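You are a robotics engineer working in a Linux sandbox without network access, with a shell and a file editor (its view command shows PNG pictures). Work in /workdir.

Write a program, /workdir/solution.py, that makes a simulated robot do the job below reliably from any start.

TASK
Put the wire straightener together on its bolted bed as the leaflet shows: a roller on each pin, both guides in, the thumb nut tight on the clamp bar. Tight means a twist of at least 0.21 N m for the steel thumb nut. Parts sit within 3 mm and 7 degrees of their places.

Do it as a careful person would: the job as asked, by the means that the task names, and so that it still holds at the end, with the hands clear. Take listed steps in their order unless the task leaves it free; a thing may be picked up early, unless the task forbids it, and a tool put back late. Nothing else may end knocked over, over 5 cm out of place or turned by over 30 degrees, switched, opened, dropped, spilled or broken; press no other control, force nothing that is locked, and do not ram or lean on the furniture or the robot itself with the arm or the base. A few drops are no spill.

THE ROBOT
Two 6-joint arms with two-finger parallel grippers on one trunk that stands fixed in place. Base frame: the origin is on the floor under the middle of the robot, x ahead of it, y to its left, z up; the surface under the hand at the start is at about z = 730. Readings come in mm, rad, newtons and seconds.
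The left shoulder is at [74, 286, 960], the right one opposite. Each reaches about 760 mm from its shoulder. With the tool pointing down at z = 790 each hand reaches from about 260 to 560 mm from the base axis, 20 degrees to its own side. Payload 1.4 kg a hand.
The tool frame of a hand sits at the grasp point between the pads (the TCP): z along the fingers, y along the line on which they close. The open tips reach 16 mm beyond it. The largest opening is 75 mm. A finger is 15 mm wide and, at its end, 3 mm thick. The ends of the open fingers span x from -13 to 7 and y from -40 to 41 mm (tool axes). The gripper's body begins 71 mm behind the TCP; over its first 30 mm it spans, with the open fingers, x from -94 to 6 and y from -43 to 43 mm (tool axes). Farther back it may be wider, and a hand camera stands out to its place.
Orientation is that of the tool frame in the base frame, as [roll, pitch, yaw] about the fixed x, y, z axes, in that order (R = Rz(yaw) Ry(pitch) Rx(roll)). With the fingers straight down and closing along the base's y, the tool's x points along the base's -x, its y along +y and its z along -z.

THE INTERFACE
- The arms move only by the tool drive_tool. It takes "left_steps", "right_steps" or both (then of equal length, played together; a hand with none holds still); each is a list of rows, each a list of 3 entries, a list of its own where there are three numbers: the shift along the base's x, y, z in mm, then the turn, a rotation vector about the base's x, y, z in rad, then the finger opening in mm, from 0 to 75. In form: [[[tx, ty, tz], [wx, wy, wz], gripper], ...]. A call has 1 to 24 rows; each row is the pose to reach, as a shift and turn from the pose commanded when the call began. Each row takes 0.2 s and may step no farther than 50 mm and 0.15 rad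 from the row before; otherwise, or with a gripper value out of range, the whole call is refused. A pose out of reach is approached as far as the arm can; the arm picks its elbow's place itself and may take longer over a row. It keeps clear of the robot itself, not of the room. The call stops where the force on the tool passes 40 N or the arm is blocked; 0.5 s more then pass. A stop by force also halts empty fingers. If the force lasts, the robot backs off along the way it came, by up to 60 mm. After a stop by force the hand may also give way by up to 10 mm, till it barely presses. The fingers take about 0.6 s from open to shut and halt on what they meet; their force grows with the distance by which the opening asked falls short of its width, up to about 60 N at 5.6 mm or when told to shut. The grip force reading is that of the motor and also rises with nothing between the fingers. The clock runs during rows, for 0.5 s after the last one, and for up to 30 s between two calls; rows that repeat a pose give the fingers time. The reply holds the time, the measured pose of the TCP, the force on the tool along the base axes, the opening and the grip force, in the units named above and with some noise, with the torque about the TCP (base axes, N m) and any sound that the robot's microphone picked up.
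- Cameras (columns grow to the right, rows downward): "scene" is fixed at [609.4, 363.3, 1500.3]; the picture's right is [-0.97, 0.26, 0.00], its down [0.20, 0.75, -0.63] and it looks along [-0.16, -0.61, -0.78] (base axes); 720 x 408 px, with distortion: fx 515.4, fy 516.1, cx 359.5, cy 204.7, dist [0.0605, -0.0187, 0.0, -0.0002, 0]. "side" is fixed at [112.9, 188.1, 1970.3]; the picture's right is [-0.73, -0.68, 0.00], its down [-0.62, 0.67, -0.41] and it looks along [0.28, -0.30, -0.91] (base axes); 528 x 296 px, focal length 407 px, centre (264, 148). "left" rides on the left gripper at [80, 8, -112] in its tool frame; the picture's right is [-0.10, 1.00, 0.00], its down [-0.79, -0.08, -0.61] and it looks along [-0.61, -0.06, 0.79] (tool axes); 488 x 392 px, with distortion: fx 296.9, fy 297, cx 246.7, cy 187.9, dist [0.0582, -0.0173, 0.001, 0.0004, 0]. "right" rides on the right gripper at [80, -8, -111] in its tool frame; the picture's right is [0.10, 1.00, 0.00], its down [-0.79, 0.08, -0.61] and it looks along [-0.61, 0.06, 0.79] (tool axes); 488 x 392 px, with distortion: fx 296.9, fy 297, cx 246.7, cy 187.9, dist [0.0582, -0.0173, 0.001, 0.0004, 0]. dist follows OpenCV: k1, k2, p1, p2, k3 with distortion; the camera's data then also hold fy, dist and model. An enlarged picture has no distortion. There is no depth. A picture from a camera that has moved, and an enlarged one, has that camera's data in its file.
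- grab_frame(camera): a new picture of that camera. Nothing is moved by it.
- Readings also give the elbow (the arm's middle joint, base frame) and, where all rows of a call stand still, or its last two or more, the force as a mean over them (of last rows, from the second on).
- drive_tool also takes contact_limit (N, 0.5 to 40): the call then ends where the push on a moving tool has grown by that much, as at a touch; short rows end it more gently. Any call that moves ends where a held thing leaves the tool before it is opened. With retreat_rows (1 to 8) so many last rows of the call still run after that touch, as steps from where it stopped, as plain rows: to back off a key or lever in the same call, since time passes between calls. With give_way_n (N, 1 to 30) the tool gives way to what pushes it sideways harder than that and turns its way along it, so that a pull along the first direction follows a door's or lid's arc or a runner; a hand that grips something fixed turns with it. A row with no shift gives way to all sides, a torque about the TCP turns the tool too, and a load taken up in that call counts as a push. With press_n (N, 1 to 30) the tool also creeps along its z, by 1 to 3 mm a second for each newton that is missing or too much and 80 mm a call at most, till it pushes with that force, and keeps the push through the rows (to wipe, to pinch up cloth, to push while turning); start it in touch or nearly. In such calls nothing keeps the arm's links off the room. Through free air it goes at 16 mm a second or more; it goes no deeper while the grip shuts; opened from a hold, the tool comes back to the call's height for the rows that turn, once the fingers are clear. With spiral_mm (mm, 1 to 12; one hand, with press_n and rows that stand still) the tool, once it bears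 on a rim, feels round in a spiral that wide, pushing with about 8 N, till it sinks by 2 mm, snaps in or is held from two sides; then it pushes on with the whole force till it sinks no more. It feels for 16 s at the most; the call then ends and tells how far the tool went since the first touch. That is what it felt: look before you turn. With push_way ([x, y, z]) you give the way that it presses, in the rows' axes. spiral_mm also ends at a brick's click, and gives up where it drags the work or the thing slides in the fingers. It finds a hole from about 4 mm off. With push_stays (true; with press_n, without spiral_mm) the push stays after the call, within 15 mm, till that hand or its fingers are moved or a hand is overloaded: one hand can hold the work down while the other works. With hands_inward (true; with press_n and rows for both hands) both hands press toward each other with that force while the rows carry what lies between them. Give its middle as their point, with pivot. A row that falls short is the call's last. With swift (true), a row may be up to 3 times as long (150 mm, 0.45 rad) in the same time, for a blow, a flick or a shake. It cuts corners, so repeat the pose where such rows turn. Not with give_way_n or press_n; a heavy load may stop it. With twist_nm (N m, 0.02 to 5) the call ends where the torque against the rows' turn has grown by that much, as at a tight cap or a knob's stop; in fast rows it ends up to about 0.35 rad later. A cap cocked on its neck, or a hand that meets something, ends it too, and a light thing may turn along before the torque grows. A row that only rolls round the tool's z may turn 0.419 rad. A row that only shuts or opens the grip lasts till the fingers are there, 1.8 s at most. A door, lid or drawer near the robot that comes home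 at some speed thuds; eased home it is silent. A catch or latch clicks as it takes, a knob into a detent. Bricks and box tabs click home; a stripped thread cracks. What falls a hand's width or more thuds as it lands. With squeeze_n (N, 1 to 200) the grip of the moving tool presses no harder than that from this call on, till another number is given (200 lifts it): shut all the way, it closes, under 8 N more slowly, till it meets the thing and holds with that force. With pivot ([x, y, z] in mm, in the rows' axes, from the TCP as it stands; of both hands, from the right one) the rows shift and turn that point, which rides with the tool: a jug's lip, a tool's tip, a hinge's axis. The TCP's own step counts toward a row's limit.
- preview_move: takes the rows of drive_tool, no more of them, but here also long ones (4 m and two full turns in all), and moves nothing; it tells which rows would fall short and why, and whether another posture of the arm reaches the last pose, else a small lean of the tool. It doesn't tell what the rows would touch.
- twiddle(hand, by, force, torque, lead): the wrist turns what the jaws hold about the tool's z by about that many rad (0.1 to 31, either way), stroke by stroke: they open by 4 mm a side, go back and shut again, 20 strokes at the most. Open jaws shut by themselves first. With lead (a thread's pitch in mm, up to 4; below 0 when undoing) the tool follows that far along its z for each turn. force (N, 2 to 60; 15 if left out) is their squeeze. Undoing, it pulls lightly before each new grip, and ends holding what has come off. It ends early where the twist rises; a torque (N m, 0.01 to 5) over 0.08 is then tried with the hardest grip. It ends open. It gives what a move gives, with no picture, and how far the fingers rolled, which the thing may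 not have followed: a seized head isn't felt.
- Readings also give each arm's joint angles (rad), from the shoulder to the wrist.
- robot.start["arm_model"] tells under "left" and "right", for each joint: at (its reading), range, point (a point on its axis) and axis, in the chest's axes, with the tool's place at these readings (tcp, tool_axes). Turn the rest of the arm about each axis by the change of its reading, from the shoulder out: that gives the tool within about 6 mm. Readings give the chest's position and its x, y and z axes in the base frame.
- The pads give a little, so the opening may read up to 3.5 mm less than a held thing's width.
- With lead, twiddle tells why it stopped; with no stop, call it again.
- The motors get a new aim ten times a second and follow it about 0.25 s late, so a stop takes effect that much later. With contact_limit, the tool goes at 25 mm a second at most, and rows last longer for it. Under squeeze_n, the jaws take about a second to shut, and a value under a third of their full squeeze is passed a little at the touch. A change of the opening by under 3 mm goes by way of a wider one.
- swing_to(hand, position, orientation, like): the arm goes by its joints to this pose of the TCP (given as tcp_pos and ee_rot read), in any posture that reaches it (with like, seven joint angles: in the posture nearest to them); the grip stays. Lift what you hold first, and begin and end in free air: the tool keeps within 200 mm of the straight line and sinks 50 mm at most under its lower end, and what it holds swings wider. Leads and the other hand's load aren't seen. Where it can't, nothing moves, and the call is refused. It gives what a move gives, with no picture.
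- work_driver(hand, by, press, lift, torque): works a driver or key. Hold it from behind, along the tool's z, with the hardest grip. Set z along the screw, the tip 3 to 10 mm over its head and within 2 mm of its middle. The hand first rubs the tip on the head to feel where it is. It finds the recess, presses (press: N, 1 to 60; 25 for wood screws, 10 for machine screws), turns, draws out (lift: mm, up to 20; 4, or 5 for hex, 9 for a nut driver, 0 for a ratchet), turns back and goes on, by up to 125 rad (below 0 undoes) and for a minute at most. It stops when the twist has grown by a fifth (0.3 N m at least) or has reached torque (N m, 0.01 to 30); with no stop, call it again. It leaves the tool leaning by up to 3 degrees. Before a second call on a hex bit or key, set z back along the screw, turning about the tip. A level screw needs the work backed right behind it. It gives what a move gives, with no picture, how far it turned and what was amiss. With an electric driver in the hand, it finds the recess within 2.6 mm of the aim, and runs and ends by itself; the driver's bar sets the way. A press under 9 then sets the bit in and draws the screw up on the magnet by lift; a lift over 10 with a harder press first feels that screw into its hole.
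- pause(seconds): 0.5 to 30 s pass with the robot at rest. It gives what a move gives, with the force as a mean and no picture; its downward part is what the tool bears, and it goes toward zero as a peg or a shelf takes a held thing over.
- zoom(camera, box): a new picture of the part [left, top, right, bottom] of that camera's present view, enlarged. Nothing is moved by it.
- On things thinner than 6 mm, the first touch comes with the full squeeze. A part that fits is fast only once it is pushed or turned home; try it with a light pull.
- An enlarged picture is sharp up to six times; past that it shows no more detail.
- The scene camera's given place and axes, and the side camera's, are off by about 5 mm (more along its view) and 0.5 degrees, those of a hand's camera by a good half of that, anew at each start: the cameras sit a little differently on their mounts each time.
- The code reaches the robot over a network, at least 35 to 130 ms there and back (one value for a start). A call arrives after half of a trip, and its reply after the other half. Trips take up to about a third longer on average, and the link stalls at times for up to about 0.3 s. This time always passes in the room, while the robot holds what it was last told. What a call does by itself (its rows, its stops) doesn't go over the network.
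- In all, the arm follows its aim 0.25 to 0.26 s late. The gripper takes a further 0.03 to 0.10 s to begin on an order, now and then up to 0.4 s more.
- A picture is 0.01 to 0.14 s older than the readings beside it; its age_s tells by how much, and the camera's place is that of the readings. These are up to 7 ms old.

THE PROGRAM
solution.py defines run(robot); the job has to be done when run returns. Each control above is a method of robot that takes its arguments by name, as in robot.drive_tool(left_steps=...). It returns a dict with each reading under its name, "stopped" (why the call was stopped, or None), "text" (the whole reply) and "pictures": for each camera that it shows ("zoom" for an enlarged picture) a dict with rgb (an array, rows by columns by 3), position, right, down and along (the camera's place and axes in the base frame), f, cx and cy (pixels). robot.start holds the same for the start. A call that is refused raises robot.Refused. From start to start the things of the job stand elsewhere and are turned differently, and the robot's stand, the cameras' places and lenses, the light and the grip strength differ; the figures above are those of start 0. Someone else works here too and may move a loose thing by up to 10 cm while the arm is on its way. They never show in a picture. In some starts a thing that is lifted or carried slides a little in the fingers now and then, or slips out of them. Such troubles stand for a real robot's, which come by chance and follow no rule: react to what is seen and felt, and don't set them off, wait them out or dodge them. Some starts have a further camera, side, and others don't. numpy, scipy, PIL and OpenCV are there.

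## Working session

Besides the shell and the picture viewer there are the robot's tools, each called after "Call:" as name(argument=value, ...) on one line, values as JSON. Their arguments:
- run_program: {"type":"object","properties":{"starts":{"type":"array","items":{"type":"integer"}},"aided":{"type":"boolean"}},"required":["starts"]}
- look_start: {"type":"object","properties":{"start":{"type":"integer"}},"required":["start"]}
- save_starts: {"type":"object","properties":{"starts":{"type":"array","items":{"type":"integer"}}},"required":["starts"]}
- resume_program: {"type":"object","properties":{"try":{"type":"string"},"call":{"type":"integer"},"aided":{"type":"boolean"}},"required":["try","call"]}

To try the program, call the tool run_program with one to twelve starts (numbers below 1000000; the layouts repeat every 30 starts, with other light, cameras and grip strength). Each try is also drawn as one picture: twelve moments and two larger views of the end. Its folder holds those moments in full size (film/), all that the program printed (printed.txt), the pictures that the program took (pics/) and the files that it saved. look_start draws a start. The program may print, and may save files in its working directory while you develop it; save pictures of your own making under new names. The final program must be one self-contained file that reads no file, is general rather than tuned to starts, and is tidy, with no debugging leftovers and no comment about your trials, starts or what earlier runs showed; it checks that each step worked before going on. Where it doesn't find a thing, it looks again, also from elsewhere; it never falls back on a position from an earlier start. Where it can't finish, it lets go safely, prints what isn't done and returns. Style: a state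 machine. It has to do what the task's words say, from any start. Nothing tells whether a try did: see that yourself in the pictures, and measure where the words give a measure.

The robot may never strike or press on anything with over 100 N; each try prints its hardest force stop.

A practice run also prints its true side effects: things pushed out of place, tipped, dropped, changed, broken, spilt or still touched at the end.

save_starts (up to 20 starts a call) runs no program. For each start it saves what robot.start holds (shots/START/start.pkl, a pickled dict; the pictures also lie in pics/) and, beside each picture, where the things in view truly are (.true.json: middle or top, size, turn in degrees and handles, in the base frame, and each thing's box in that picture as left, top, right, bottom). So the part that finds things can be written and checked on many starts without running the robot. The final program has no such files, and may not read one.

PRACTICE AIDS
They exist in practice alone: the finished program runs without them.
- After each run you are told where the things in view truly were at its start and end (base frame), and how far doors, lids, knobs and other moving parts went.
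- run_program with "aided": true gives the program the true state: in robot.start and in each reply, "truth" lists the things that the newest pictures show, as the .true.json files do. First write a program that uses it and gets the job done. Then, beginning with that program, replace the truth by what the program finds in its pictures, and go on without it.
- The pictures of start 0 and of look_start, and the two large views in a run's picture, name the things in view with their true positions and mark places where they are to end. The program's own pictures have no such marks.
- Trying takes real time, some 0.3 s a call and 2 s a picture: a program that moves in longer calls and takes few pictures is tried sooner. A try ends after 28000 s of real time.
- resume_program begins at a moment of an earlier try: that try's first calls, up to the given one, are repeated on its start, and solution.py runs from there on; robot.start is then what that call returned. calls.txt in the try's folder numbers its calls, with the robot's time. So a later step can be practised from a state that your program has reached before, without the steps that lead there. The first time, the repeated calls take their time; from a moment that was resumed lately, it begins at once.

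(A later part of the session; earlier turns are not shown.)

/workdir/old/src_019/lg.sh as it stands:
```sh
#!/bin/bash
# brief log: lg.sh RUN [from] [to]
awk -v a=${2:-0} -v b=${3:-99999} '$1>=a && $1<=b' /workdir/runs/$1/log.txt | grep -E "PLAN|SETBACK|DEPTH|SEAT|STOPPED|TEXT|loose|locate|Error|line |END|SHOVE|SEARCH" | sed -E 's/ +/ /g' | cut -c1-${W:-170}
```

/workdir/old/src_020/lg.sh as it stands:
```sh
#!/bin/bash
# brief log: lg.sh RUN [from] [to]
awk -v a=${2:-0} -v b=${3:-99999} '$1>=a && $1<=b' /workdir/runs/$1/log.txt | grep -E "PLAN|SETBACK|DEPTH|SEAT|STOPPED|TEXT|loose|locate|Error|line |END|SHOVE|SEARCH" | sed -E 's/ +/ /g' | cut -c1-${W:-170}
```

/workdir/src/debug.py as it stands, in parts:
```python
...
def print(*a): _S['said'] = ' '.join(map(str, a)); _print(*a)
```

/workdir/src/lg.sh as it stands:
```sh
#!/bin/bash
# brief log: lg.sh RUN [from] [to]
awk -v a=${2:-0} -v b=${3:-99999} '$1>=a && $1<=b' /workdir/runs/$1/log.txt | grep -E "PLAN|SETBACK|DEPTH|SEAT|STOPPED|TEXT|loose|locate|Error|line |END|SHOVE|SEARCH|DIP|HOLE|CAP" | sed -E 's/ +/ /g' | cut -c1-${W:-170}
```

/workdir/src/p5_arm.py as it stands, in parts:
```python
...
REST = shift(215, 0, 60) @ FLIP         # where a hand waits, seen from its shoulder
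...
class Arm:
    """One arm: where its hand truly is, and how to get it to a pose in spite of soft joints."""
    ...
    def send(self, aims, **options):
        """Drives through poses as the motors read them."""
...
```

Call:
run_program(starts=[9,1,5,7], aided=true)

```text
start 9: the program ran to its end; ended at 23 s after 17 calls; force stops 0; side effects: none; picture: runs/022_start9/film.png
truly, at the start (base frame, mm): slide block middle [267.0, 68.0, 738.0], turned -158.0 degrees; axle pin middle [438.0, 26.0, 763.0], turned -43.0 degrees; grooved roller middle [648.0, -26.0, 737.0], turned -38.0 degrees; axle pin middle [464.0, 53.0, 763.0], turned -43.0 degrees; grooved roller middle [523.0, 19.0, 737.0], turned 55.0 degrees; axle pin middle [490.0, 81.0, 763.0], turned -43.0 degrees; grooved roller middle [684.0, 72.0, 737.0], turned -122.0 degrees; axle pin middle [516.0, 109.0, 763.0], turned -43.0 degrees; grooved roller middle [489.0, -45.0, 737.0], turned 82.0 degrees; axle pin middle [542.0, 136.0, 763.0], turned -43.0 degrees; grooved roller middle [312.0, -14.0, 737.0], turned 118.0 degrees; wire guide middle [399.0, 115.0, 748.0], turned -115.0 degrees; wire guide middle [621.0, 102.0, 748.0], turned 109.0 degrees; clamp bar middle [586.0, -67.0, 736.0], turned -173.0 degrees; steel thumb nut middle [270.0, 237.0, 737.0], turned -95.0 degrees; pin rack middle [490.0, 81.0, 743.0], turned -43.0 degrees
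truly, at the end (base frame, mm): slide block middle [267.0, 68.0, 738.0], turned -158.0 degrees; axle pin middle [438.0, 26.0, 763.0], turned -43.0 degrees; grooved roller middle [648.0, -26.0, 737.0], turned -38.0 degrees; axle pin middle [464.0, 53.0, 763.0], turned -43.0 degrees; grooved roller middle [523.0, 19.0, 737.0], turned 55.0 degrees; axle pin middle [490.0, 81.0, 763.0], turned -43.0 degrees; grooved roller middle [684.0, 72.0, 737.0], turned -122.0 degrees; axle pin middle [516.0, 109.0, 763.0], turned -43.0 degrees; grooved roller middle [489.0, -45.0, 737.0], turned 82.0 degrees; axle pin middle [542.0, 136.0, 763.0], turned -43.0 degrees; grooved roller middle [312.0, -14.0, 737.0], turned 118.0 degrees; wire guide middle [399.0, 115.0, 748.0], turned -115.0 degrees; wire guide middle [621.0, 102.0, 748.0], turned 109.0 degrees; clamp bar middle [586.0, -67.0, 736.0], turned -173.0 degrees; steel thumb nut middle [270.0, 237.0, 737.0], turned -95.0 degrees; green reel middle [173.0, 449.0, 740.0], turned -45.0 degrees
Setback in CALIBRATE: stopped in row 13 (right hand): the arm was blocked; the commanded pose is now the measured one
Setback in CALIBRATE: stopped in row 3 (right hand): the arm was blocked; the commanded pose is now the measured one
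Setback in CALIBRATE: stopped in row 4 (right hand): the arm was blocked (forearm on something outside); the commanded pose is now the measured one
Setback in CALIBRATE: stopped in row 3 (right hand): the arm was blocked (forearm on something outside); the commanded pose is now the measured one
Setback in CALIBRATE: stopped in row 3 (right hand): the arm was blocked; the commanded pose is now the measured one
Setback in CALIBRATE: stopped in row 4 (right hand): the arm was blocked (forearm on something outside); the commanded pose is now the measured one
Setback in CALIBRATE: the right arm falls short
Setback in CALIBRATE: the right arm falls short
Setback in CALIBRATE: the right arm falls short
Not done: a slide block is not in its place.
Not done: a clamp bar is not in its place.
Not done: a thumb nut is not in its place.
Not done: a pin is not in its place.
Not done: a pin is not in its place.
Not done: a pin is not in its place.
Not done: a pin is not in its place.
Not done: a pin is not in its place.
Not done: a roller is not in its place.
Not done: a roller is not in its place.
Not done: a roller is not in its place.
Not done: a roller is not in its place.
Not done: a roller is not in its place.
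Not done: a guide is not in its place.
Not done: a guide is not in its place.
Not done: the thumb nut is not tight.
Setback in FINISH: the right arm falls short

start 1: the program ran to its end; ended at 1091 s after 692 calls; force stops 0; side effects: none; picture: runs/022_start1/film.png
truly, at the start (base frame, mm): slide block middle [475.0, 188.0, 738.0], turned -25.0 degrees; axle pin middle [321.0, -178.0, 763.0], turned -94.0 degrees; grooved roller middle [332.0, -396.0, 737.0], turned -77.0 degrees; axle pin middle [359.0, -181.0, 763.0], turned -94.0 degrees; grooved roller middle [225.0, -59.0, 737.0], turned 154.0 degrees; axle pin middle [397.0, -184.0, 763.0], turned -94.0 degrees; grooved roller middle [580.0, -390.0, 737.0], turned 23.0 degrees; axle pin middle [434.0, -186.0, 763.0], turned -94.0 degrees; grooved roller middle [452.0, -342.0, 737.0], turned 112.0 degrees; axle pin middle [472.0, -189.0, 763.0], turned -94.0 degrees; grooved roller middle [354.0, -258.0, 737.0], turned 135.0 degrees; wire guide middle [545.0, -327.0, 748.0], turned 50.0 degrees; wire guide middle [351.0, 116.0, 748.0], turned -140.0 degrees; clamp bar middle [572.0, -20.0, 736.0], turned 113.0 degrees; steel thumb nut middle [556.0, -193.0, 737.0], turned 117.0 degrees; pin rack middle [397.0, -184.0, 743.0], turned -94.0 degrees
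truly, at the end (base frame, mm): slide block middle [473.0, -20.0, 748.0], turned -90.0 degrees; axle pin middle [434.0, 32.0, 761.0], turned -69.0 degrees; grooved roller middle [433.0, -72.0, 763.0], turned -31.0 degrees; axle pin middle [433.0, -72.0, 761.0], turned -78.0 degrees; grooved roller middle [434.0, 32.0, 763.0], turned 104.0 degrees; axle pin middle [434.0, -20.0, 761.0], turned -78.0 degrees; grooved roller middle [434.0, -20.0, 763.0], turned 31.0 degrees; axle pin middle [464.0, -46.0, 761.0], turned -79.0 degrees; grooved roller middle [464.0, 6.0, 763.0], turned 153.0 degrees; axle pin middle [464.0, 6.0, 761.0], turned -58.0 degrees; grooved roller middle [464.0, -46.0, 763.0], turned 143.0 degrees; wire guide middle [448.0, -119.0, 758.0], turned 89.0 degrees; wire guide middle [448.0, 79.0, 758.0], turned -91.0 degrees; clamp bar middle [509.0, -21.0, 762.0], turned 90.0 degrees; steel thumb nut middle [508.0, -20.0, 775.0], turned 174.0 degrees; brown reel box inner wall middle [218.0, 530.0, 731.0], turned to -0.0 degrees (shut 90.0, open 0.0)
truly, parts that move: brown reel box inner wall turns from 90 (shut) to 0 (open) degrees: -0 at the start, -0 to -0 on the way, -0 at the end; brown reel box front wall turns from 90 (shut) to 0 (open) degrees: -0 at the start, -0 to -0 on the way, -0 at the end
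Setback in GRASP: stopped in row 6 (right hand): the held thing left the tool; the commanded pose is now the measured one

start 5: the program ran to its end; ended at 911 s after 582 calls; force stops 0; side effects: none; picture: runs/022_start5/film.png
truly, at the start (base frame, mm): slide block middle [510.0, 170.0, 738.0], turned -74.0 degrees; axle pin middle [429.0, -280.0, 763.0], turned -56.0 degrees; grooved roller middle [346.0, -279.0, 737.0], turned 42.0 degrees; axle pin middle [461.0, -259.0, 763.0], turned -56.0 degrees; grooved roller middle [648.0, -247.0, 737.0], turned -171.0 degrees; axle pin middle [492.0, -238.0, 763.0], turned -56.0 degrees; grooved roller middle [433.0, -75.0, 737.0], turned -127.0 degrees; axle pin middle [524.0, -217.0, 763.0], turned -56.0 degrees; grooved roller middle [643.0, -325.0, 737.0], turned -32.0 degrees; axle pin middle [555.0, -196.0, 763.0], turned -56.0 degrees; grooved roller middle [426.0, -401.0, 737.0], turned -54.0 degrees; wire guide middle [292.0, -322.0, 748.0], turned 59.0 degrees; wire guide middle [499.0, -19.0, 748.0], turned -1.0 degrees; clamp bar middle [755.0, -255.0, 736.0], turned 100.0 degrees; steel thumb nut middle [318.0, -219.0, 737.0], turned 138.0 degrees; pin rack middle [492.0, -238.0, 743.0], turned -56.0 degrees
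truly, at the end (base frame, mm): slide block middle [573.0, -20.0, 748.0], turned -90.0 degrees; axle pin middle [533.0, 32.0, 761.0], turned -12.0 degrees; grooved roller middle [564.0, -46.0, 763.0], turned 64.0 degrees; axle pin middle [533.0, -72.0, 761.0], turned -26.0 degrees; grooved roller middle [533.0, 32.0, 763.0], turned -152.0 degrees; axle pin middle [533.0, -20.0, 761.0], turned -36.0 degrees; grooved roller middle [564.0, 5.0, 763.0], turned -128.0 degrees; axle pin middle [564.0, -46.0, 761.0], turned -40.0 degrees; grooved roller middle [533.0, -72.0, 763.0], turned -1.0 degrees; axle pin middle [564.0, 6.0, 761.0], turned -32.0 degrees; grooved roller middle [533.0, -20.0, 763.0], turned -34.0 degrees; wire guide middle [548.0, 79.0, 758.0], turned 92.0 degrees; wire guide middle [549.0, -119.0, 758.0], turned -90.0 degrees; clamp bar middle [608.0, -20.0, 762.0], turned 91.0 degrees; steel thumb nut middle [608.0, -20.0, 775.0], turned 116.0 degrees; brown reel box inner wall middle [318.0, 530.0, 731.0], turned to -0.0 degrees (shut 90.0, open 0.0)
truly, parts that move: brown reel box inner wall turns from 90 (shut) to 0 (open) degrees: -0 at the start, -0 to -0 on the way, -0 at the end

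start 7: the program ran to its end; ended at 1134 s after 722 calls; force stops 0; side effects: none; picture: runs/022_start7/film.png
truly, at the start (base frame, mm): slide block middle [656.0, 154.0, 738.0], turned 175.0 degrees; axle pin middle [432.0, -192.0, 763.0], turned -100.0 degrees; grooved roller middle [437.0, -360.0, 737.0], turned 129.0 degrees; axle pin middle [469.0, -198.0, 763.0], turned -100.0 degrees; grooved roller middle [485.0, -286.0, 737.0], turned 108.0 degrees; axle pin middle [507.0, -205.0, 763.0], turned -100.0 degrees; grooved roller middle [325.0, -252.0, 737.0], turned -129.0 degrees; axle pin middle [544.0, -211.0, 763.0], turned -100.0 degrees; grooved roller middle [504.0, -380.0, 737.0], turned 144.0 degrees; axle pin middle [582.0, -217.0, 763.0], turned -100.0 degrees; grooved roller middle [578.0, -386.0, 737.0], turned -106.0 degrees; wire guide middle [492.0, 23.0, 748.0], turned 111.0 degrees; wire guide middle [643.0, -268.0, 748.0], turned -96.0 degrees; clamp bar middle [555.0, -328.0, 736.0], turned -86.0 degrees; steel thumb nut middle [376.0, 16.0, 737.0], turned 26.0 degrees; pin rack middle [507.0, -205.0, 743.0], turned -100.0 degrees
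truly, at the end (base frame, mm): slide block middle [572.0, -20.0, 748.0], turned -90.0 degrees; axle pin middle [533.0, 32.0, 761.0], turned -87.0 degrees; grooved roller middle [564.0, -46.0, 763.0], turned 158.0 degrees; axle pin middle [534.0, -21.0, 761.0], turned -81.0 degrees; grooved roller middle [534.0, -21.0, 763.0], turned 128.0 degrees; axle pin middle [534.0, -72.0, 761.0], turned -91.0 degrees; grooved roller middle [533.0, 32.0, 763.0], turned -136.0 degrees; axle pin middle [564.0, -46.0, 761.0], turned -81.0 degrees; grooved roller middle [563.0, 6.0, 763.0], turned -177.0 degrees; axle pin middle [563.0, 6.0, 761.0], turned -80.0 degrees; grooved roller middle [534.0, -73.0, 763.0], turned -75.0 degrees; wire guide middle [548.0, -119.0, 758.0], turned 91.0 degrees; wire guide middle [549.0, 79.0, 758.0], turned -90.0 degrees; clamp bar middle [609.0, -21.0, 762.0], turned -87.0 degrees; steel thumb nut middle [608.0, -20.0, 775.0], turned 3.0 degrees; brown reel box inner wall middle [318.0, 530.0, 731.0], turned to -0.0 degrees (shut 90.0, open 0.0)
truly, parts that move: brown reel box inner wall turns from 90 (shut) to 0 (open) degrees: -0 at the start, -0 to -0 on the way, -0 at the end; brown reel box right front ear turns from 90 (shut) to 0 (open) degrees: -0 at the start, -0 to -0 on the way, -0 at the end
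Setback in GRASP: stopped in row 5 (left hand): the held thing left the tool; the commanded pose is now the measured one
Setback in GRASP: stopped in row 6 (left hand): the held thing left the tool; the commanded pose is now the measured one
Setback in GRASP: the fingers missed the clamp bar
```

```bash
cd /workdir; head -12 runs/022_start9/log.txt | cut -c1-200; python3 -c "
import cv2,glob
fs=sorted(glob.glob('runs/022_start9/film/*'));print(fs)
a=cv2.imread('runs/022_start9/film.png');print(a.shape)"
```

```text
   0    0.0 LOCATE cpu 0
   2    0.0 CALIBRATE cpu 1
   3    4.0   STOPPED stopped in row 13 (right hand): the arm was blocked; the commanded pose is now the measured one
   3    4.0   SETBACK Setback in CALIBRATE: stopped in row 13 (right hand): the arm was blocked; the commanded pose is now the measured one
   3    4.0   ERRORS left [0. 0. 0. 0. 0. 0.] [0. 0. 0.]
   3    4.0   ERRORS right [0. 0. 0. 0. 0. 0.] [0. 0. 0.]
   3    4.0 RECOVER cpu 1
   3    4.0 CALIBRATE cpu 1
   4    5.2   STOPPED stopped in row 3 (right hand): the arm was blocked; the commanded pose is now the measured one
   4    5.2   SETBACK Setback in CALIBRATE: stopped in row 3 (right hand): the arm was blocked; the commanded pose is now the measured one
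   4    5.2   ERRORS left [0. 0. 0. 0. 0. 0.] [0. 0. 0.]
   4    5.2   ERRORS right [0. 0. 0. 0. 0. 0.] [0. 0. 0.]
['runs/022_start9/film/00_0s.png', 'runs/022_start9/film/01_0s.png', 'runs/022_start9/film/02_0s.png', 'runs/022_start9/film/03_5s.png', 'runs/022_start9/film/04_5s.png', 'runs/022_start9/film/05_10s.png', 'runs/022_start9/film/06_10s.png', 'runs/022_start9/film/07_16s.png', 'runs/022_start9/film/08_16s.png', 'runs/022_start9/film/09_22s.png', 'runs/022_start9/film/10_22s.png', 'runs/022_start9/film/11_23s.png']
(1000, 1280, 3)
```

View /workdir/runs/022_start9/film.png

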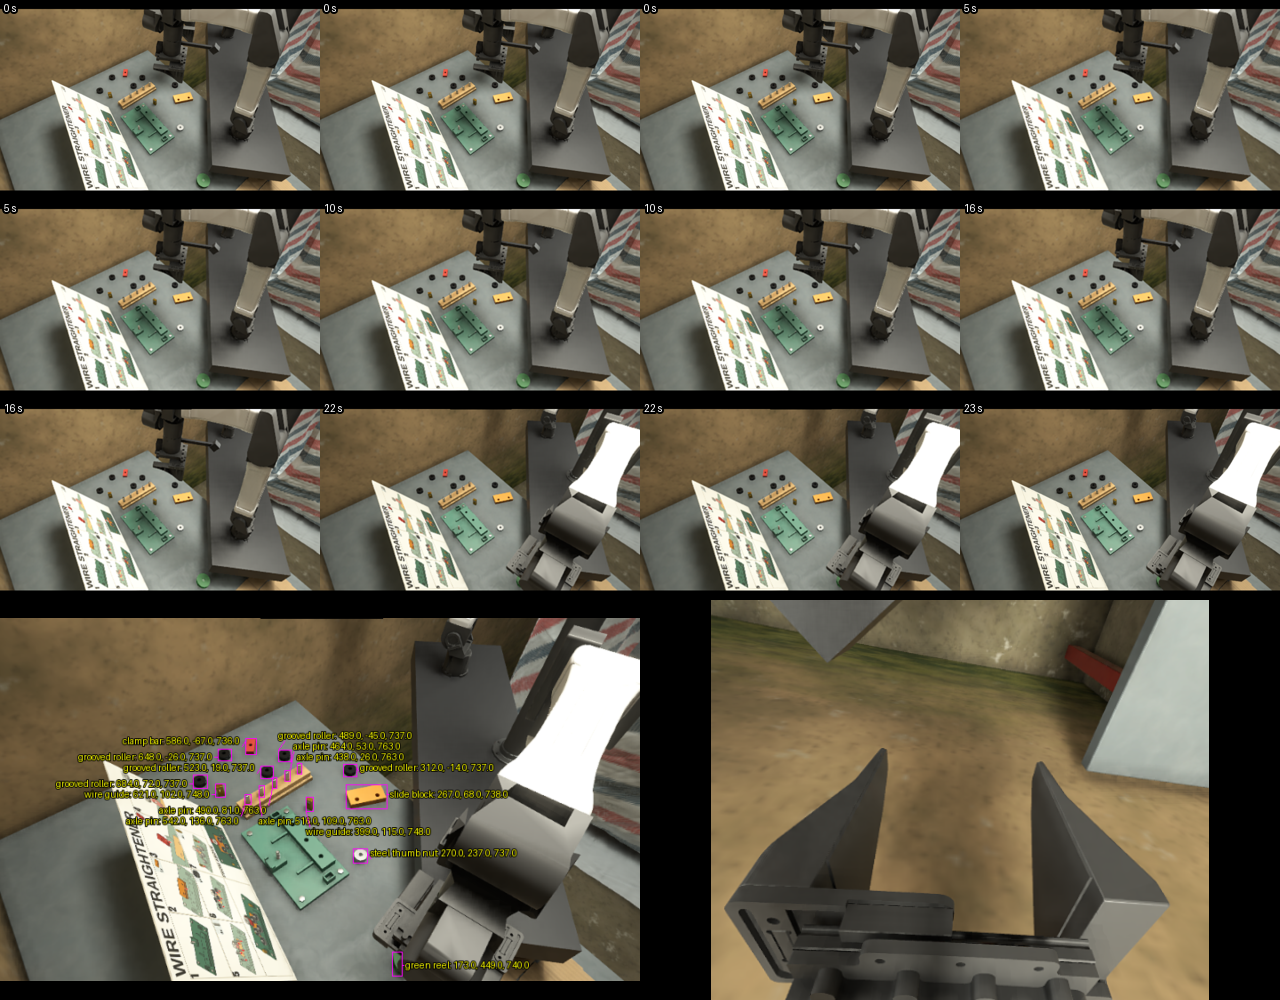

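```bash
cd /workdir; grep -E "TEXT|travel|STOPPED" runs/022_start9/log.txt | cut -c1-250; for s in 1 5 7; do echo == $s; W=150 src/lg.sh 022_start$s | grep -v "locate\|SEAT.*True" | awk '/DEPTH/{k=$4; n[k]++; next} {print} END{for(k in n) printf "%s:%d ",k,n[k]; print ""}' | grep -v "PLAN.*seat$" | cut -c1-170; done
```

```text
   3    4.0   STOPPED stopped in row 13 (right hand): the arm was blocked; the commanded pose is now the measured one
   4    5.2   STOPPED stopped in row 3 (right hand): the arm was blocked; the commanded pose is now the measured one
   5    6.6   STOPPED stopped in row 4 (right hand): the arm was blocked (forearm on something outside); the commanded pose is now the measured one
   6    7.8   STOPPED stopped in row 3 (right hand): the arm was blocked (forearm on something outside); the commanded pose is now the measured one
   7    9.1   STOPPED stopped in row 3 (right hand): the arm was blocked; the commanded pose is now the measured one
   8   10.4   STOPPED stopped in row 4 (right hand): the arm was blocked (forearm on something outside); the commanded pose is now the measured one
   9   11.2   TEXT right hand out of reach, approached as far as the arm can: row 1 (row 1: joint 4 at its end (1 is at the shoulder); short by 14.0 mm and 0.052 rad)
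  10   12.1   TEXT right hand out of reach, approached as far as the arm can: row 1 (row 1: joint 4 at its end (1 is at the shoulder); short by 14.0 mm and 0.035 rad)
  11   13.0   TEXT right hand out of reach, approached as far as the arm can: row 1 (row 1: joint 4 at its end (1 is at the shoulder); short by 13.0 mm and 0.035 rad)
  15   20.7   travel l (-13.9 346.7 290.0 yaw -165 lean 0.0) miss [-1.0 -0.8 0.0 | 0.1 0.3 0.1] F [1.5 1.  0.4] gap 74.8
  17   22.6   TEXT right hand out of reach, approached as far as the arm can: row 1 (row 1: joint 4 at its end (1 is at the shoulder); short by 14.0 mm and 0.052 rad)
== 1
 35 55.7 loose rac -74,-164 0.74; blo 5,207 0.77; ree -130,314 0.72; ree -30,314 0.68; pin 2,-169 0.71; pin -36,-167 0.69; pin -74,-164 0.68; pin -112
 96 144.8 DIP 18.1 (3.2 -4.1 30.4 yaw -90 lean 5.4) truth [ 0.2 -3.4 30. ] yaw -90 tilt 5
 98 146.3 DIP 18.1 (3.2 -4.1 30.4 yaw -90 lean 5.6) truth [ 0.2 -3.4 30. ] yaw -90 tilt 5
 100 148.1 DIP 13.2 (3.3 -2.4 25.8 yaw -90 lean 5.9) truth [ 0.2 -2.4 25. ] yaw -90 tilt 1
 106 155.0 SEAT block pic 107 sup 0.69 shown 0.81 [0.4 -10.2 4.8 | -5.0 0.1 0.2] ev 51 False truth [ 0.2 -9.4 22. ] yaw -90 tilt 6
 109 158.0 SEAT block pic 110 sup 0.68 shown 0.84 [0.5 -10.7 4.2 | -5.9 -0.6 0.2] ev 63 False truth [ 0.2 -9.4 22. ] yaw -90 tilt 6
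 112 162.5 SEAT block pic 113 sup 0.66 shown 0.79 [0.5 -10.1 3.8 | -5.8 -0.2 0.0] ev 51 False truth [ 0.2 -9.4 22. ] yaw -90 tilt 6
 112 162.5 SHOVE cpu 28
 124 180.7 SEAT block pic 125 sup 0.70 shown 0.91 [0.0 -0.6 4.7 | -4.6 0.4 -0.7] ev 55 False truth [ 0.2 -0.4 22. ] yaw -91 tilt 5
 127 183.8 SEAT block pic 128 sup 0.69 shown 0.74 [-0.2 -0.8 4.5 | -5.0 -0.1 -0.5] ev 54 False truth [ 0.2 -0.4 22. ] yaw -91 tilt 5
 130 188.3 SEAT block pic 131 sup 0.66 shown 0.79 [0.6 -1.1 3.5 | -5.1 -0.4 -0.6] ev 54 False truth [ 0.2 -0.4 22. ] yaw -91 tilt 5
 130 188.3 SHOVE cpu 30
 142 206.7 SEAT block pic 143 sup 0.70 shown 0.69 [0.0 -0.4 4.8 | -4.6 1.7 -0.8] ev 39 False truth [ 0.2 -0.4 22. ] yaw -90 tilt 5
 145 209.6 SEAT block pic 146 sup 0.69 shown 0.73 [-0.3 -0.7 4.4 | -5.0 -0.1 -0.3] ev 57 False truth [ 0.2 -0.4 22. ] yaw -90 tilt 5
 148 214.2 SEAT block pic 149 sup 0.66 shown 0.79 [0.2 -1.0 3.7 | -5.3 -0.2 -0.7] ev 50 False truth [ 0.2 -0.4 22. ] yaw -90 tilt 5
 148 214.2 SHOVE cpu 32
 160 232.4 SEAT block pic 161 sup 0.71 shown 0.69 [-0.0 -0.0 5.3 | -4.2 1.8 -1.1] ev 40 False truth [ 0.2 -0.4 22. ] yaw -90 tilt 5
 163 235.3 SEAT block pic 164 sup 0.69 shown 0.73 [-0.3 -0.5 4.4 | -5.0 -0.2 -0.3] ev 55 False truth [ 0.2 -0.4 22. ] yaw -90 tilt 5
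 166 239.8 SEAT block pic 167 sup 0.66 shown 0.78 [0.1 -0.8 3.8 | -5.3 -0.3 -0.7] ev 51 False truth [ 0.2 -0.4 22. ] yaw -90 tilt 5
 166 239.8 SHOVE cpu 34
 540 873.8 STOPPED stopped in row 6 (right hand): the held thing left the tool; the commanded pose is now the measured one
 540 873.8 SETBACK Setback in GRASP: stopped in row 6 (right hand): the held thing left the tool; the commanded pose is now the measured one truth [-1
 553 883.9 loose rac -74,-163 0.77; ree -131,314 0.72; ree -30,314 0.67; rol -245,-40 0.80; gui -119,136 0.77; rol 110,-371 0.77; gui 75,-307 0.71; ro
 692 1090.8 END cpu 143
guide:2 nut:1 block:6 roller:6 pin:6 bar:3 
== 5
 33 55.2 loose rac -78,-219 0.76; blo -60,190 0.79; ree -132,316 0.73; ree -31,316 0.69; pin -15,-176 0.71; pin -47,-198 0.71; pin -78,-219 0.71; pin 
 33 55.2 PLAN slide block left cost 9.1 width 44 pick (-59.9 189.4 27.6 yaw 106 lean 10.0) place (-230.0 59.9 27.5 yaw 75 lean 10.0) STOPOVER
 78 137.4 DIP 16.3 (3.2 -1.4 29.2 yaw -90 lean 6.2) truth [10.9 -3.9 29. ] yaw -90 tilt 7
 80 138.9 DIP 13.0 (2.4 -1.4 26.0 yaw -90 lean 6.4) truth [ 9.9 -3.9 26. ] yaw -90 tilt 7
 137 212.6 SEAT nut pic 138 sup 0.69 shown 1.00 [0.3 3.2 7.4 | -0.2 0.1 -0.0] ev 21 False truth [45.9 -2. 53. ] yaw 84 tilt 0
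 522 831.6 PLAN guide right cost 1.1 width 16 pick (-278.7 -302.9 38.7 yaw -120 lean 10.0) place (-229.9 0.1 38.8 yaw -135 lean 10.1) STOPOVER
 582 910.5 END cpu 59
guide:2 nut:1 block:2 roller:5 pin:5 bar:2 
== 7
 35 56.1 loose rac -64,-185 0.72; blo 86,173 0.74; ree -131,314 0.74; ree -30,314 0.67; pin 11,-198 0.67; pin -26,-191 0.65; pin -64,-185 0.66; pin -1
 35 56.1 PLAN slide block left cost 12.7 width 44 pick (81.8 173.8 27.6 yaw 175 lean 35.0) place (-51.1 205.8 27.6 yaw -105 lean 35.0) STOPOVER
 45 90.3 STOPPED stopped in row 5 (left hand): the held thing left the tool; the commanded pose is now the measured one
 45 90.3 SETBACK Setback in GRASP: stopped in row 5 (left hand): the held thing left the tool; the commanded pose is now the measured one truth [ 84.3
 58 101.0 loose rac -64,-185 0.72; blo 84,181 0.75; ree -131,314 0.74; ree -30,314 0.67; pin 11,-198 0.66; pin -26,-191 0.65; pin -64,-185 0.66; pin -
 58 101.0 PLAN slide block left cost 15.3 width 44 pick (80.2 180.8 27.9 yaw 176 lean 30.0) place (-168.2 213.1 27.8 yaw 60 lean 30.0) STOPOVER
 71 141.2 PLAN slide block left cost 11.4 width 45 pick (77.6 182.0 21.6 yaw 177 lean 28.2) place (-166.6 216.2 22.0 yaw 60 lean 28.6) STOPOVER
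 89 173.8 STOPPED stopped in row 6 (left hand): the held thing left the tool; the commanded pose is now the measured one
 89 173.8 SETBACK Setback in GRASP: stopped in row 6 (left hand): the held thing left the tool; the commanded pose is now the measured one truth [-166
 102 184.2 loose rac -64,-185 0.72; blo -167,206 0.76; ree -131,314 0.74; ree -30,314 0.67; pin 11,-198 0.66; pin -26,-191 0.64; pin -64,-185 0.65; pi
 139 253.1 DIP 12.2 (3.1 -2.3 25.6 yaw -90 lean 6.8) truth [ 1.8 7.5 26. ] yaw -90 tilt 6
 156 283.2 SETBACK Setback in GRASP: the fingers missed the clamp bar truth [ 29.2 -299.8 6. ] yaw -67 tilt 0
 169 295.3 loose rac -64,-185 0.72; ree -131,314 0.74; ree -30,314 0.67; pin 11,-198 0.66; pin -26,-191 0.64; pin -64,-185 0.65; pin -101,-178 0.67; p
 243 404.0 SEAT nut pic 244 sup 0.75 shown 1.00 [-0.3 2.0 9.6 | 0.0 -0.1 -0.0] ev 25 False truth [36.8 9.2 53. ] yaw -9 tilt 0
 722 1133.6 END cpu 118
guide:2 nut:2 block:3 roller:5 pin:5 bar:4 
```

```bash
cd /workdir; cat src/p1_geometry.py src/p2_things.py src/p3_vision.py src/p4_finding.py src/p5_arm.py > solution.py; cat >> solution.py <<'EOF'
def run(robot):
    np.set_printoptions(precision=2, suppress=True, linewidth=200)
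    arm = Arm(robot, 'left')
    def show(tag, r):
        print(tag, r['left_tcp_pos'], r['left_ee_rot'], r['left_joint angles'], [l[40:] for l in r['text'].split('\n') if 'reach' in l], r['time_s'])
    arm.send([REST] * 3); show('rest', arm.reply)
    r = robot.drive_tool(left_steps=[[[-10 * i, 0, 0], [0, 0, 0], 75] for i in range(1, 9)]); show('in 80', r); print(r['text'][:900]); print(list(r))
    r = robot.drive_tool(left_steps=[[[0, 0, 0], [0, 0, 0], 75]] * 3); show('still', r)
    r = robot.drive_tool(left_steps=[[[1, 0, 0], [0, 0, 0], 75], [[20, 0, 0], [0, 0, 0], 75], [[60, 0, 0], [0, 0, 0], 75]]); show('out 1,20,60', r)
    r = robot.drive_tool(left_steps=[[[45, 0, 0], [0, 0, 0], 75]] * 3); show('out 45', r)
    r = robot.drive_tool(left_steps=[[[45, 0, 0], [0, 0, 0], 75]] * 3); show('out 45', r)
    r = robot.drive_tool(left_steps=[[[45 * i, 0, 0], [0, 0, 0], 75] for i in range(1, 9)]); show('out 360', r)
    r = robot.drive_tool(left_steps=[[[0, 0, 0], [0, 0, 0], 75]] * 3); show('still', r)
    r = robot.drive_tool(left_steps=[[[-45, 0, 0], [0, 0, 0], 75], [[-90, 0, 0], [0, 0, 0], 75]]); show('in 90', r)
    r = robot.drive_tool(left_steps=[[[-45, 0, 0], [0, 0, 0], 75], [[-90, 0, 0], [0, 0, 0], 75]]); show('in 90', r)
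EOF
```

```text
(no output)
```

Call:
run_program(starts=[4], aided=true)

```text
start 4: the program ran to its end; ended at 14 s after 10 calls; force stops 0; side effects: none; picture: runs/023_start4/film.png
truly, at the start (base frame, mm): slide block middle [407.0, 108.0, 738.0], turned 15.0 degrees; axle pin middle [403.0, -234.0, 763.0], turned -90.0 degrees; grooved roller middle [342.0, -182.0, 737.0], turned 84.0 degrees; axle pin middle [441.0, -234.0, 763.0], turned -90.0 degrees; grooved roller middle [361.0, -322.0, 737.0], turned -6.0 degrees; axle pin middle [479.0, -234.0, 763.0], turned -90.0 degrees; grooved roller middle [320.0, -460.0, 737.0], turned 103.0 degrees; axle pin middle [517.0, -234.0, 763.0], turned -90.0 degrees; grooved roller middle [505.0, -435.0, 737.0], turned 124.0 degrees; axle pin middle [555.0, -235.0, 763.0], turned -90.0 degrees; grooved roller middle [542.0, -324.0, 737.0], turned -121.0 degrees; wire guide middle [531.0, 133.0, 748.0], turned -103.0 degrees; wire guide middle [368.0, -380.0, 748.0], turned 149.0 degrees; clamp bar middle [344.0, -33.0, 736.0], turned -95.0 degrees; steel thumb nut middle [621.0, -323.0, 737.0], turned 172.0 degrees; pin rack middle [479.0, -234.0, 743.0], turned -90.0 degrees
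truly, at the end (base frame, mm): slide block middle [407.0, 108.0, 738.0], turned 15.0 degrees; axle pin middle [403.0, -234.0, 763.0], turned -90.0 degrees; grooved roller middle [342.0, -182.0, 737.0], turned 84.0 degrees; axle pin middle [441.0, -234.0, 763.0], turned -90.0 degrees; grooved roller middle [361.0, -322.0, 737.0], turned -6.0 degrees; axle pin middle [479.0, -234.0, 763.0], turned -90.0 degrees; grooved roller middle [320.0, -460.0, 737.0], turned 103.0 degrees; axle pin middle [517.0, -234.0, 763.0], turned -90.0 degrees; grooved roller middle [505.0, -435.0, 737.0], turned 124.0 degrees; axle pin middle [555.0, -235.0, 763.0], turned -90.0 degrees; grooved roller middle [542.0, -324.0, 737.0], turned -121.0 degrees; wire guide middle [531.0, 133.0, 748.0], turned -103.0 degrees; wire guide middle [368.0, -380.0, 748.0], turned 149.0 degrees; clamp bar middle [344.0, -33.0, 736.0], turned -95.0 degrees; steel thumb nut middle [621.0, -323.0, 737.0], turned 172.0 degrees; pin rack middle [479.0, -234.0, 743.0], turned -90.0 degrees
truly, parts that move: brown reel box right front ear turns from 90 (shut) to 0 (open) degrees: -0 at the start, -0 to -0 on the way, -0 at the end
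rest [275.5, 301.1, 1018.8] [3.142, 0.003, -3.131] [-0.005, -0.042, 0.0, 1.71, 1.468, 1.571, 0.005] [] 2.4
in 80 [197.9, 300.2, 1018.8] [3.141, 0.009, -3.136] [-0.002, -0.337, 0.0, 1.948, 1.524, 1.571, 0.003] [] 4.6
time_s: 4.6
left_tcp_pos: [197.9, 300.2, 1018.8]
left_ee_rot: [3.141, 0.009, -3.136]
left_wrist_force: [0.8, -0.2, 1.1]
left_moment: [0.01, -0.09, 0.01]
left_opening: 75.1
left_grasp_force: 0.1
left_joint angles: [-0.002, -0.337, 0.0, 1.948, 1.524, 1.571, 0.003]
left_elbow: [-6.3, 301.1, 1207.7]
right_tcp_pos: [341.5, -399.2, 966.4]
right_ee_rot: [-3.135, 0.004, -3.131]
right_wrist_force: [0.4, -0.1, -0.2]
right_moment: [-0.01, 0.0, 0.02]
right_opening: 74.9
right_grasp_force: 0.1
right_joint angles: [-0.291, 0.255, 0.0, 1.592, 1.29, 1.576, -0.302]
right_elbow: [141.3, -323.8, 1215.8]
left joints allow a turn about the tool's z of: [0.175, -0.175]
chest position: [-0.0, -0.0, 959.9]
chest axes: [[1.0, 0.0, 0.0], [0.0, 1.0, 0.0], [0.0, 0.0, 1.0]]
['stopped', 'text', 'time_s', 'left_tcp_pos', 'left_ee_rot', 'left_wrist_force', 'left_moment', 'left_opening', 'left_grasp_force', 'left_joint angles', 'left_elbow', 'right_tcp_pos', 'right_ee_rot', 'right_wrist_force', 'right_moment', 'right_opening', 'right_grasp_force', 'right_joint angles', 'right_elbow', "left joints allow a turn about the tool's z of", 'chest position', 'chest axes', 'truth', 'pictures']
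still [197.6, 300.2, 1018.7] [3.141, 0.007, -3.136] [-0.002, -0.337, 0.0, 1.948, 1.524, 1.571, 0.003] [] 5.8
out 1,20,60 [253.6, 300.9, 1018.8] [3.141, -0.005, -3.133] [-0.005, -0.117, 0.0, 1.782, 1.482, 1.571, 0.003] [] 7.0
out 45 [300.7, 300.8, 1021.5] [-3.141, 0.005, -3.135] [-0.003, 0.052, 0.0, 1.606, 1.478, 1.571, 0.003] [] 8.3
out 45 [346.2, 299.7, 1020.1] [3.142, 0.009, -3.14] [0.0, 0.229, 0.0, 1.408, 1.496, 1.571, 0.003] [] 9.5
out 360 [373.9, 300.0, 1019.5] [-3.142, 0.014, -3.138] [0.0, 0.337, 0.0, 1.269, 1.52, 1.571, 0.003] ['r as the arm can: row 1 (row 1: joint 4 at its end (1 is at the shoulder); short by 19.0 mm and 0.0 rad)'] 10.3
still [372.8, 299.7, 1019.8] [-3.142, 0.009, -3.138] [0.0, 0.339, 0.0, 1.267, 1.527, 1.571, 0.003] [] 11.5
in 90 [280.3, 301.2, 1019.1] [3.142, -0.014, -3.135] [-0.007, -0.009, 0.0, 1.681, 1.482, 1.571, 0.002] [] 12.5
in 90 [194.5, 300.3, 1018.1] [-3.141, 0.009, -3.138] [-0.002, -0.349, 0.0, 1.958, 1.525, 1.571, 0.002] [] 13.6
```

```bash
cd /workdir; ls; wc -l src/p*.py; cat build.sh; cat src/ed.py; mkdir -p old/src_022; cp src/*.py old/src_022/
```

```text
build.sh
dev
old
pics
runs
shots
solution.py
src
start0
   198 src/p1_geometry.py
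   175 src/p2_things.py
   218 src/p3_vision.py
   249 src/p4_finding.py
   281 src/p5_arm.py
   292 src/p6_planning.py
   749 src/p7_job.py
  2162 total
#!/bin/bash
cd /workdir/src; cat p[0-9]*.py "$@" > ../solution.py; cd /tmp; python3 -c "
import runpy; g=runpy.run_path('/workdir/solution.py'); 'log' in g and g['log']('ok')"; wc -l /workdir/solution.py
def sub(part, old, new):
    import glob
    path = glob.glob(f'/workdir/src/{part}*.py')[0]
    s = open(path).read(); assert s.count(old) == 1, (path, old[:60], s.count(old)); open(path, 'w').write(s.replace(old, new))
```

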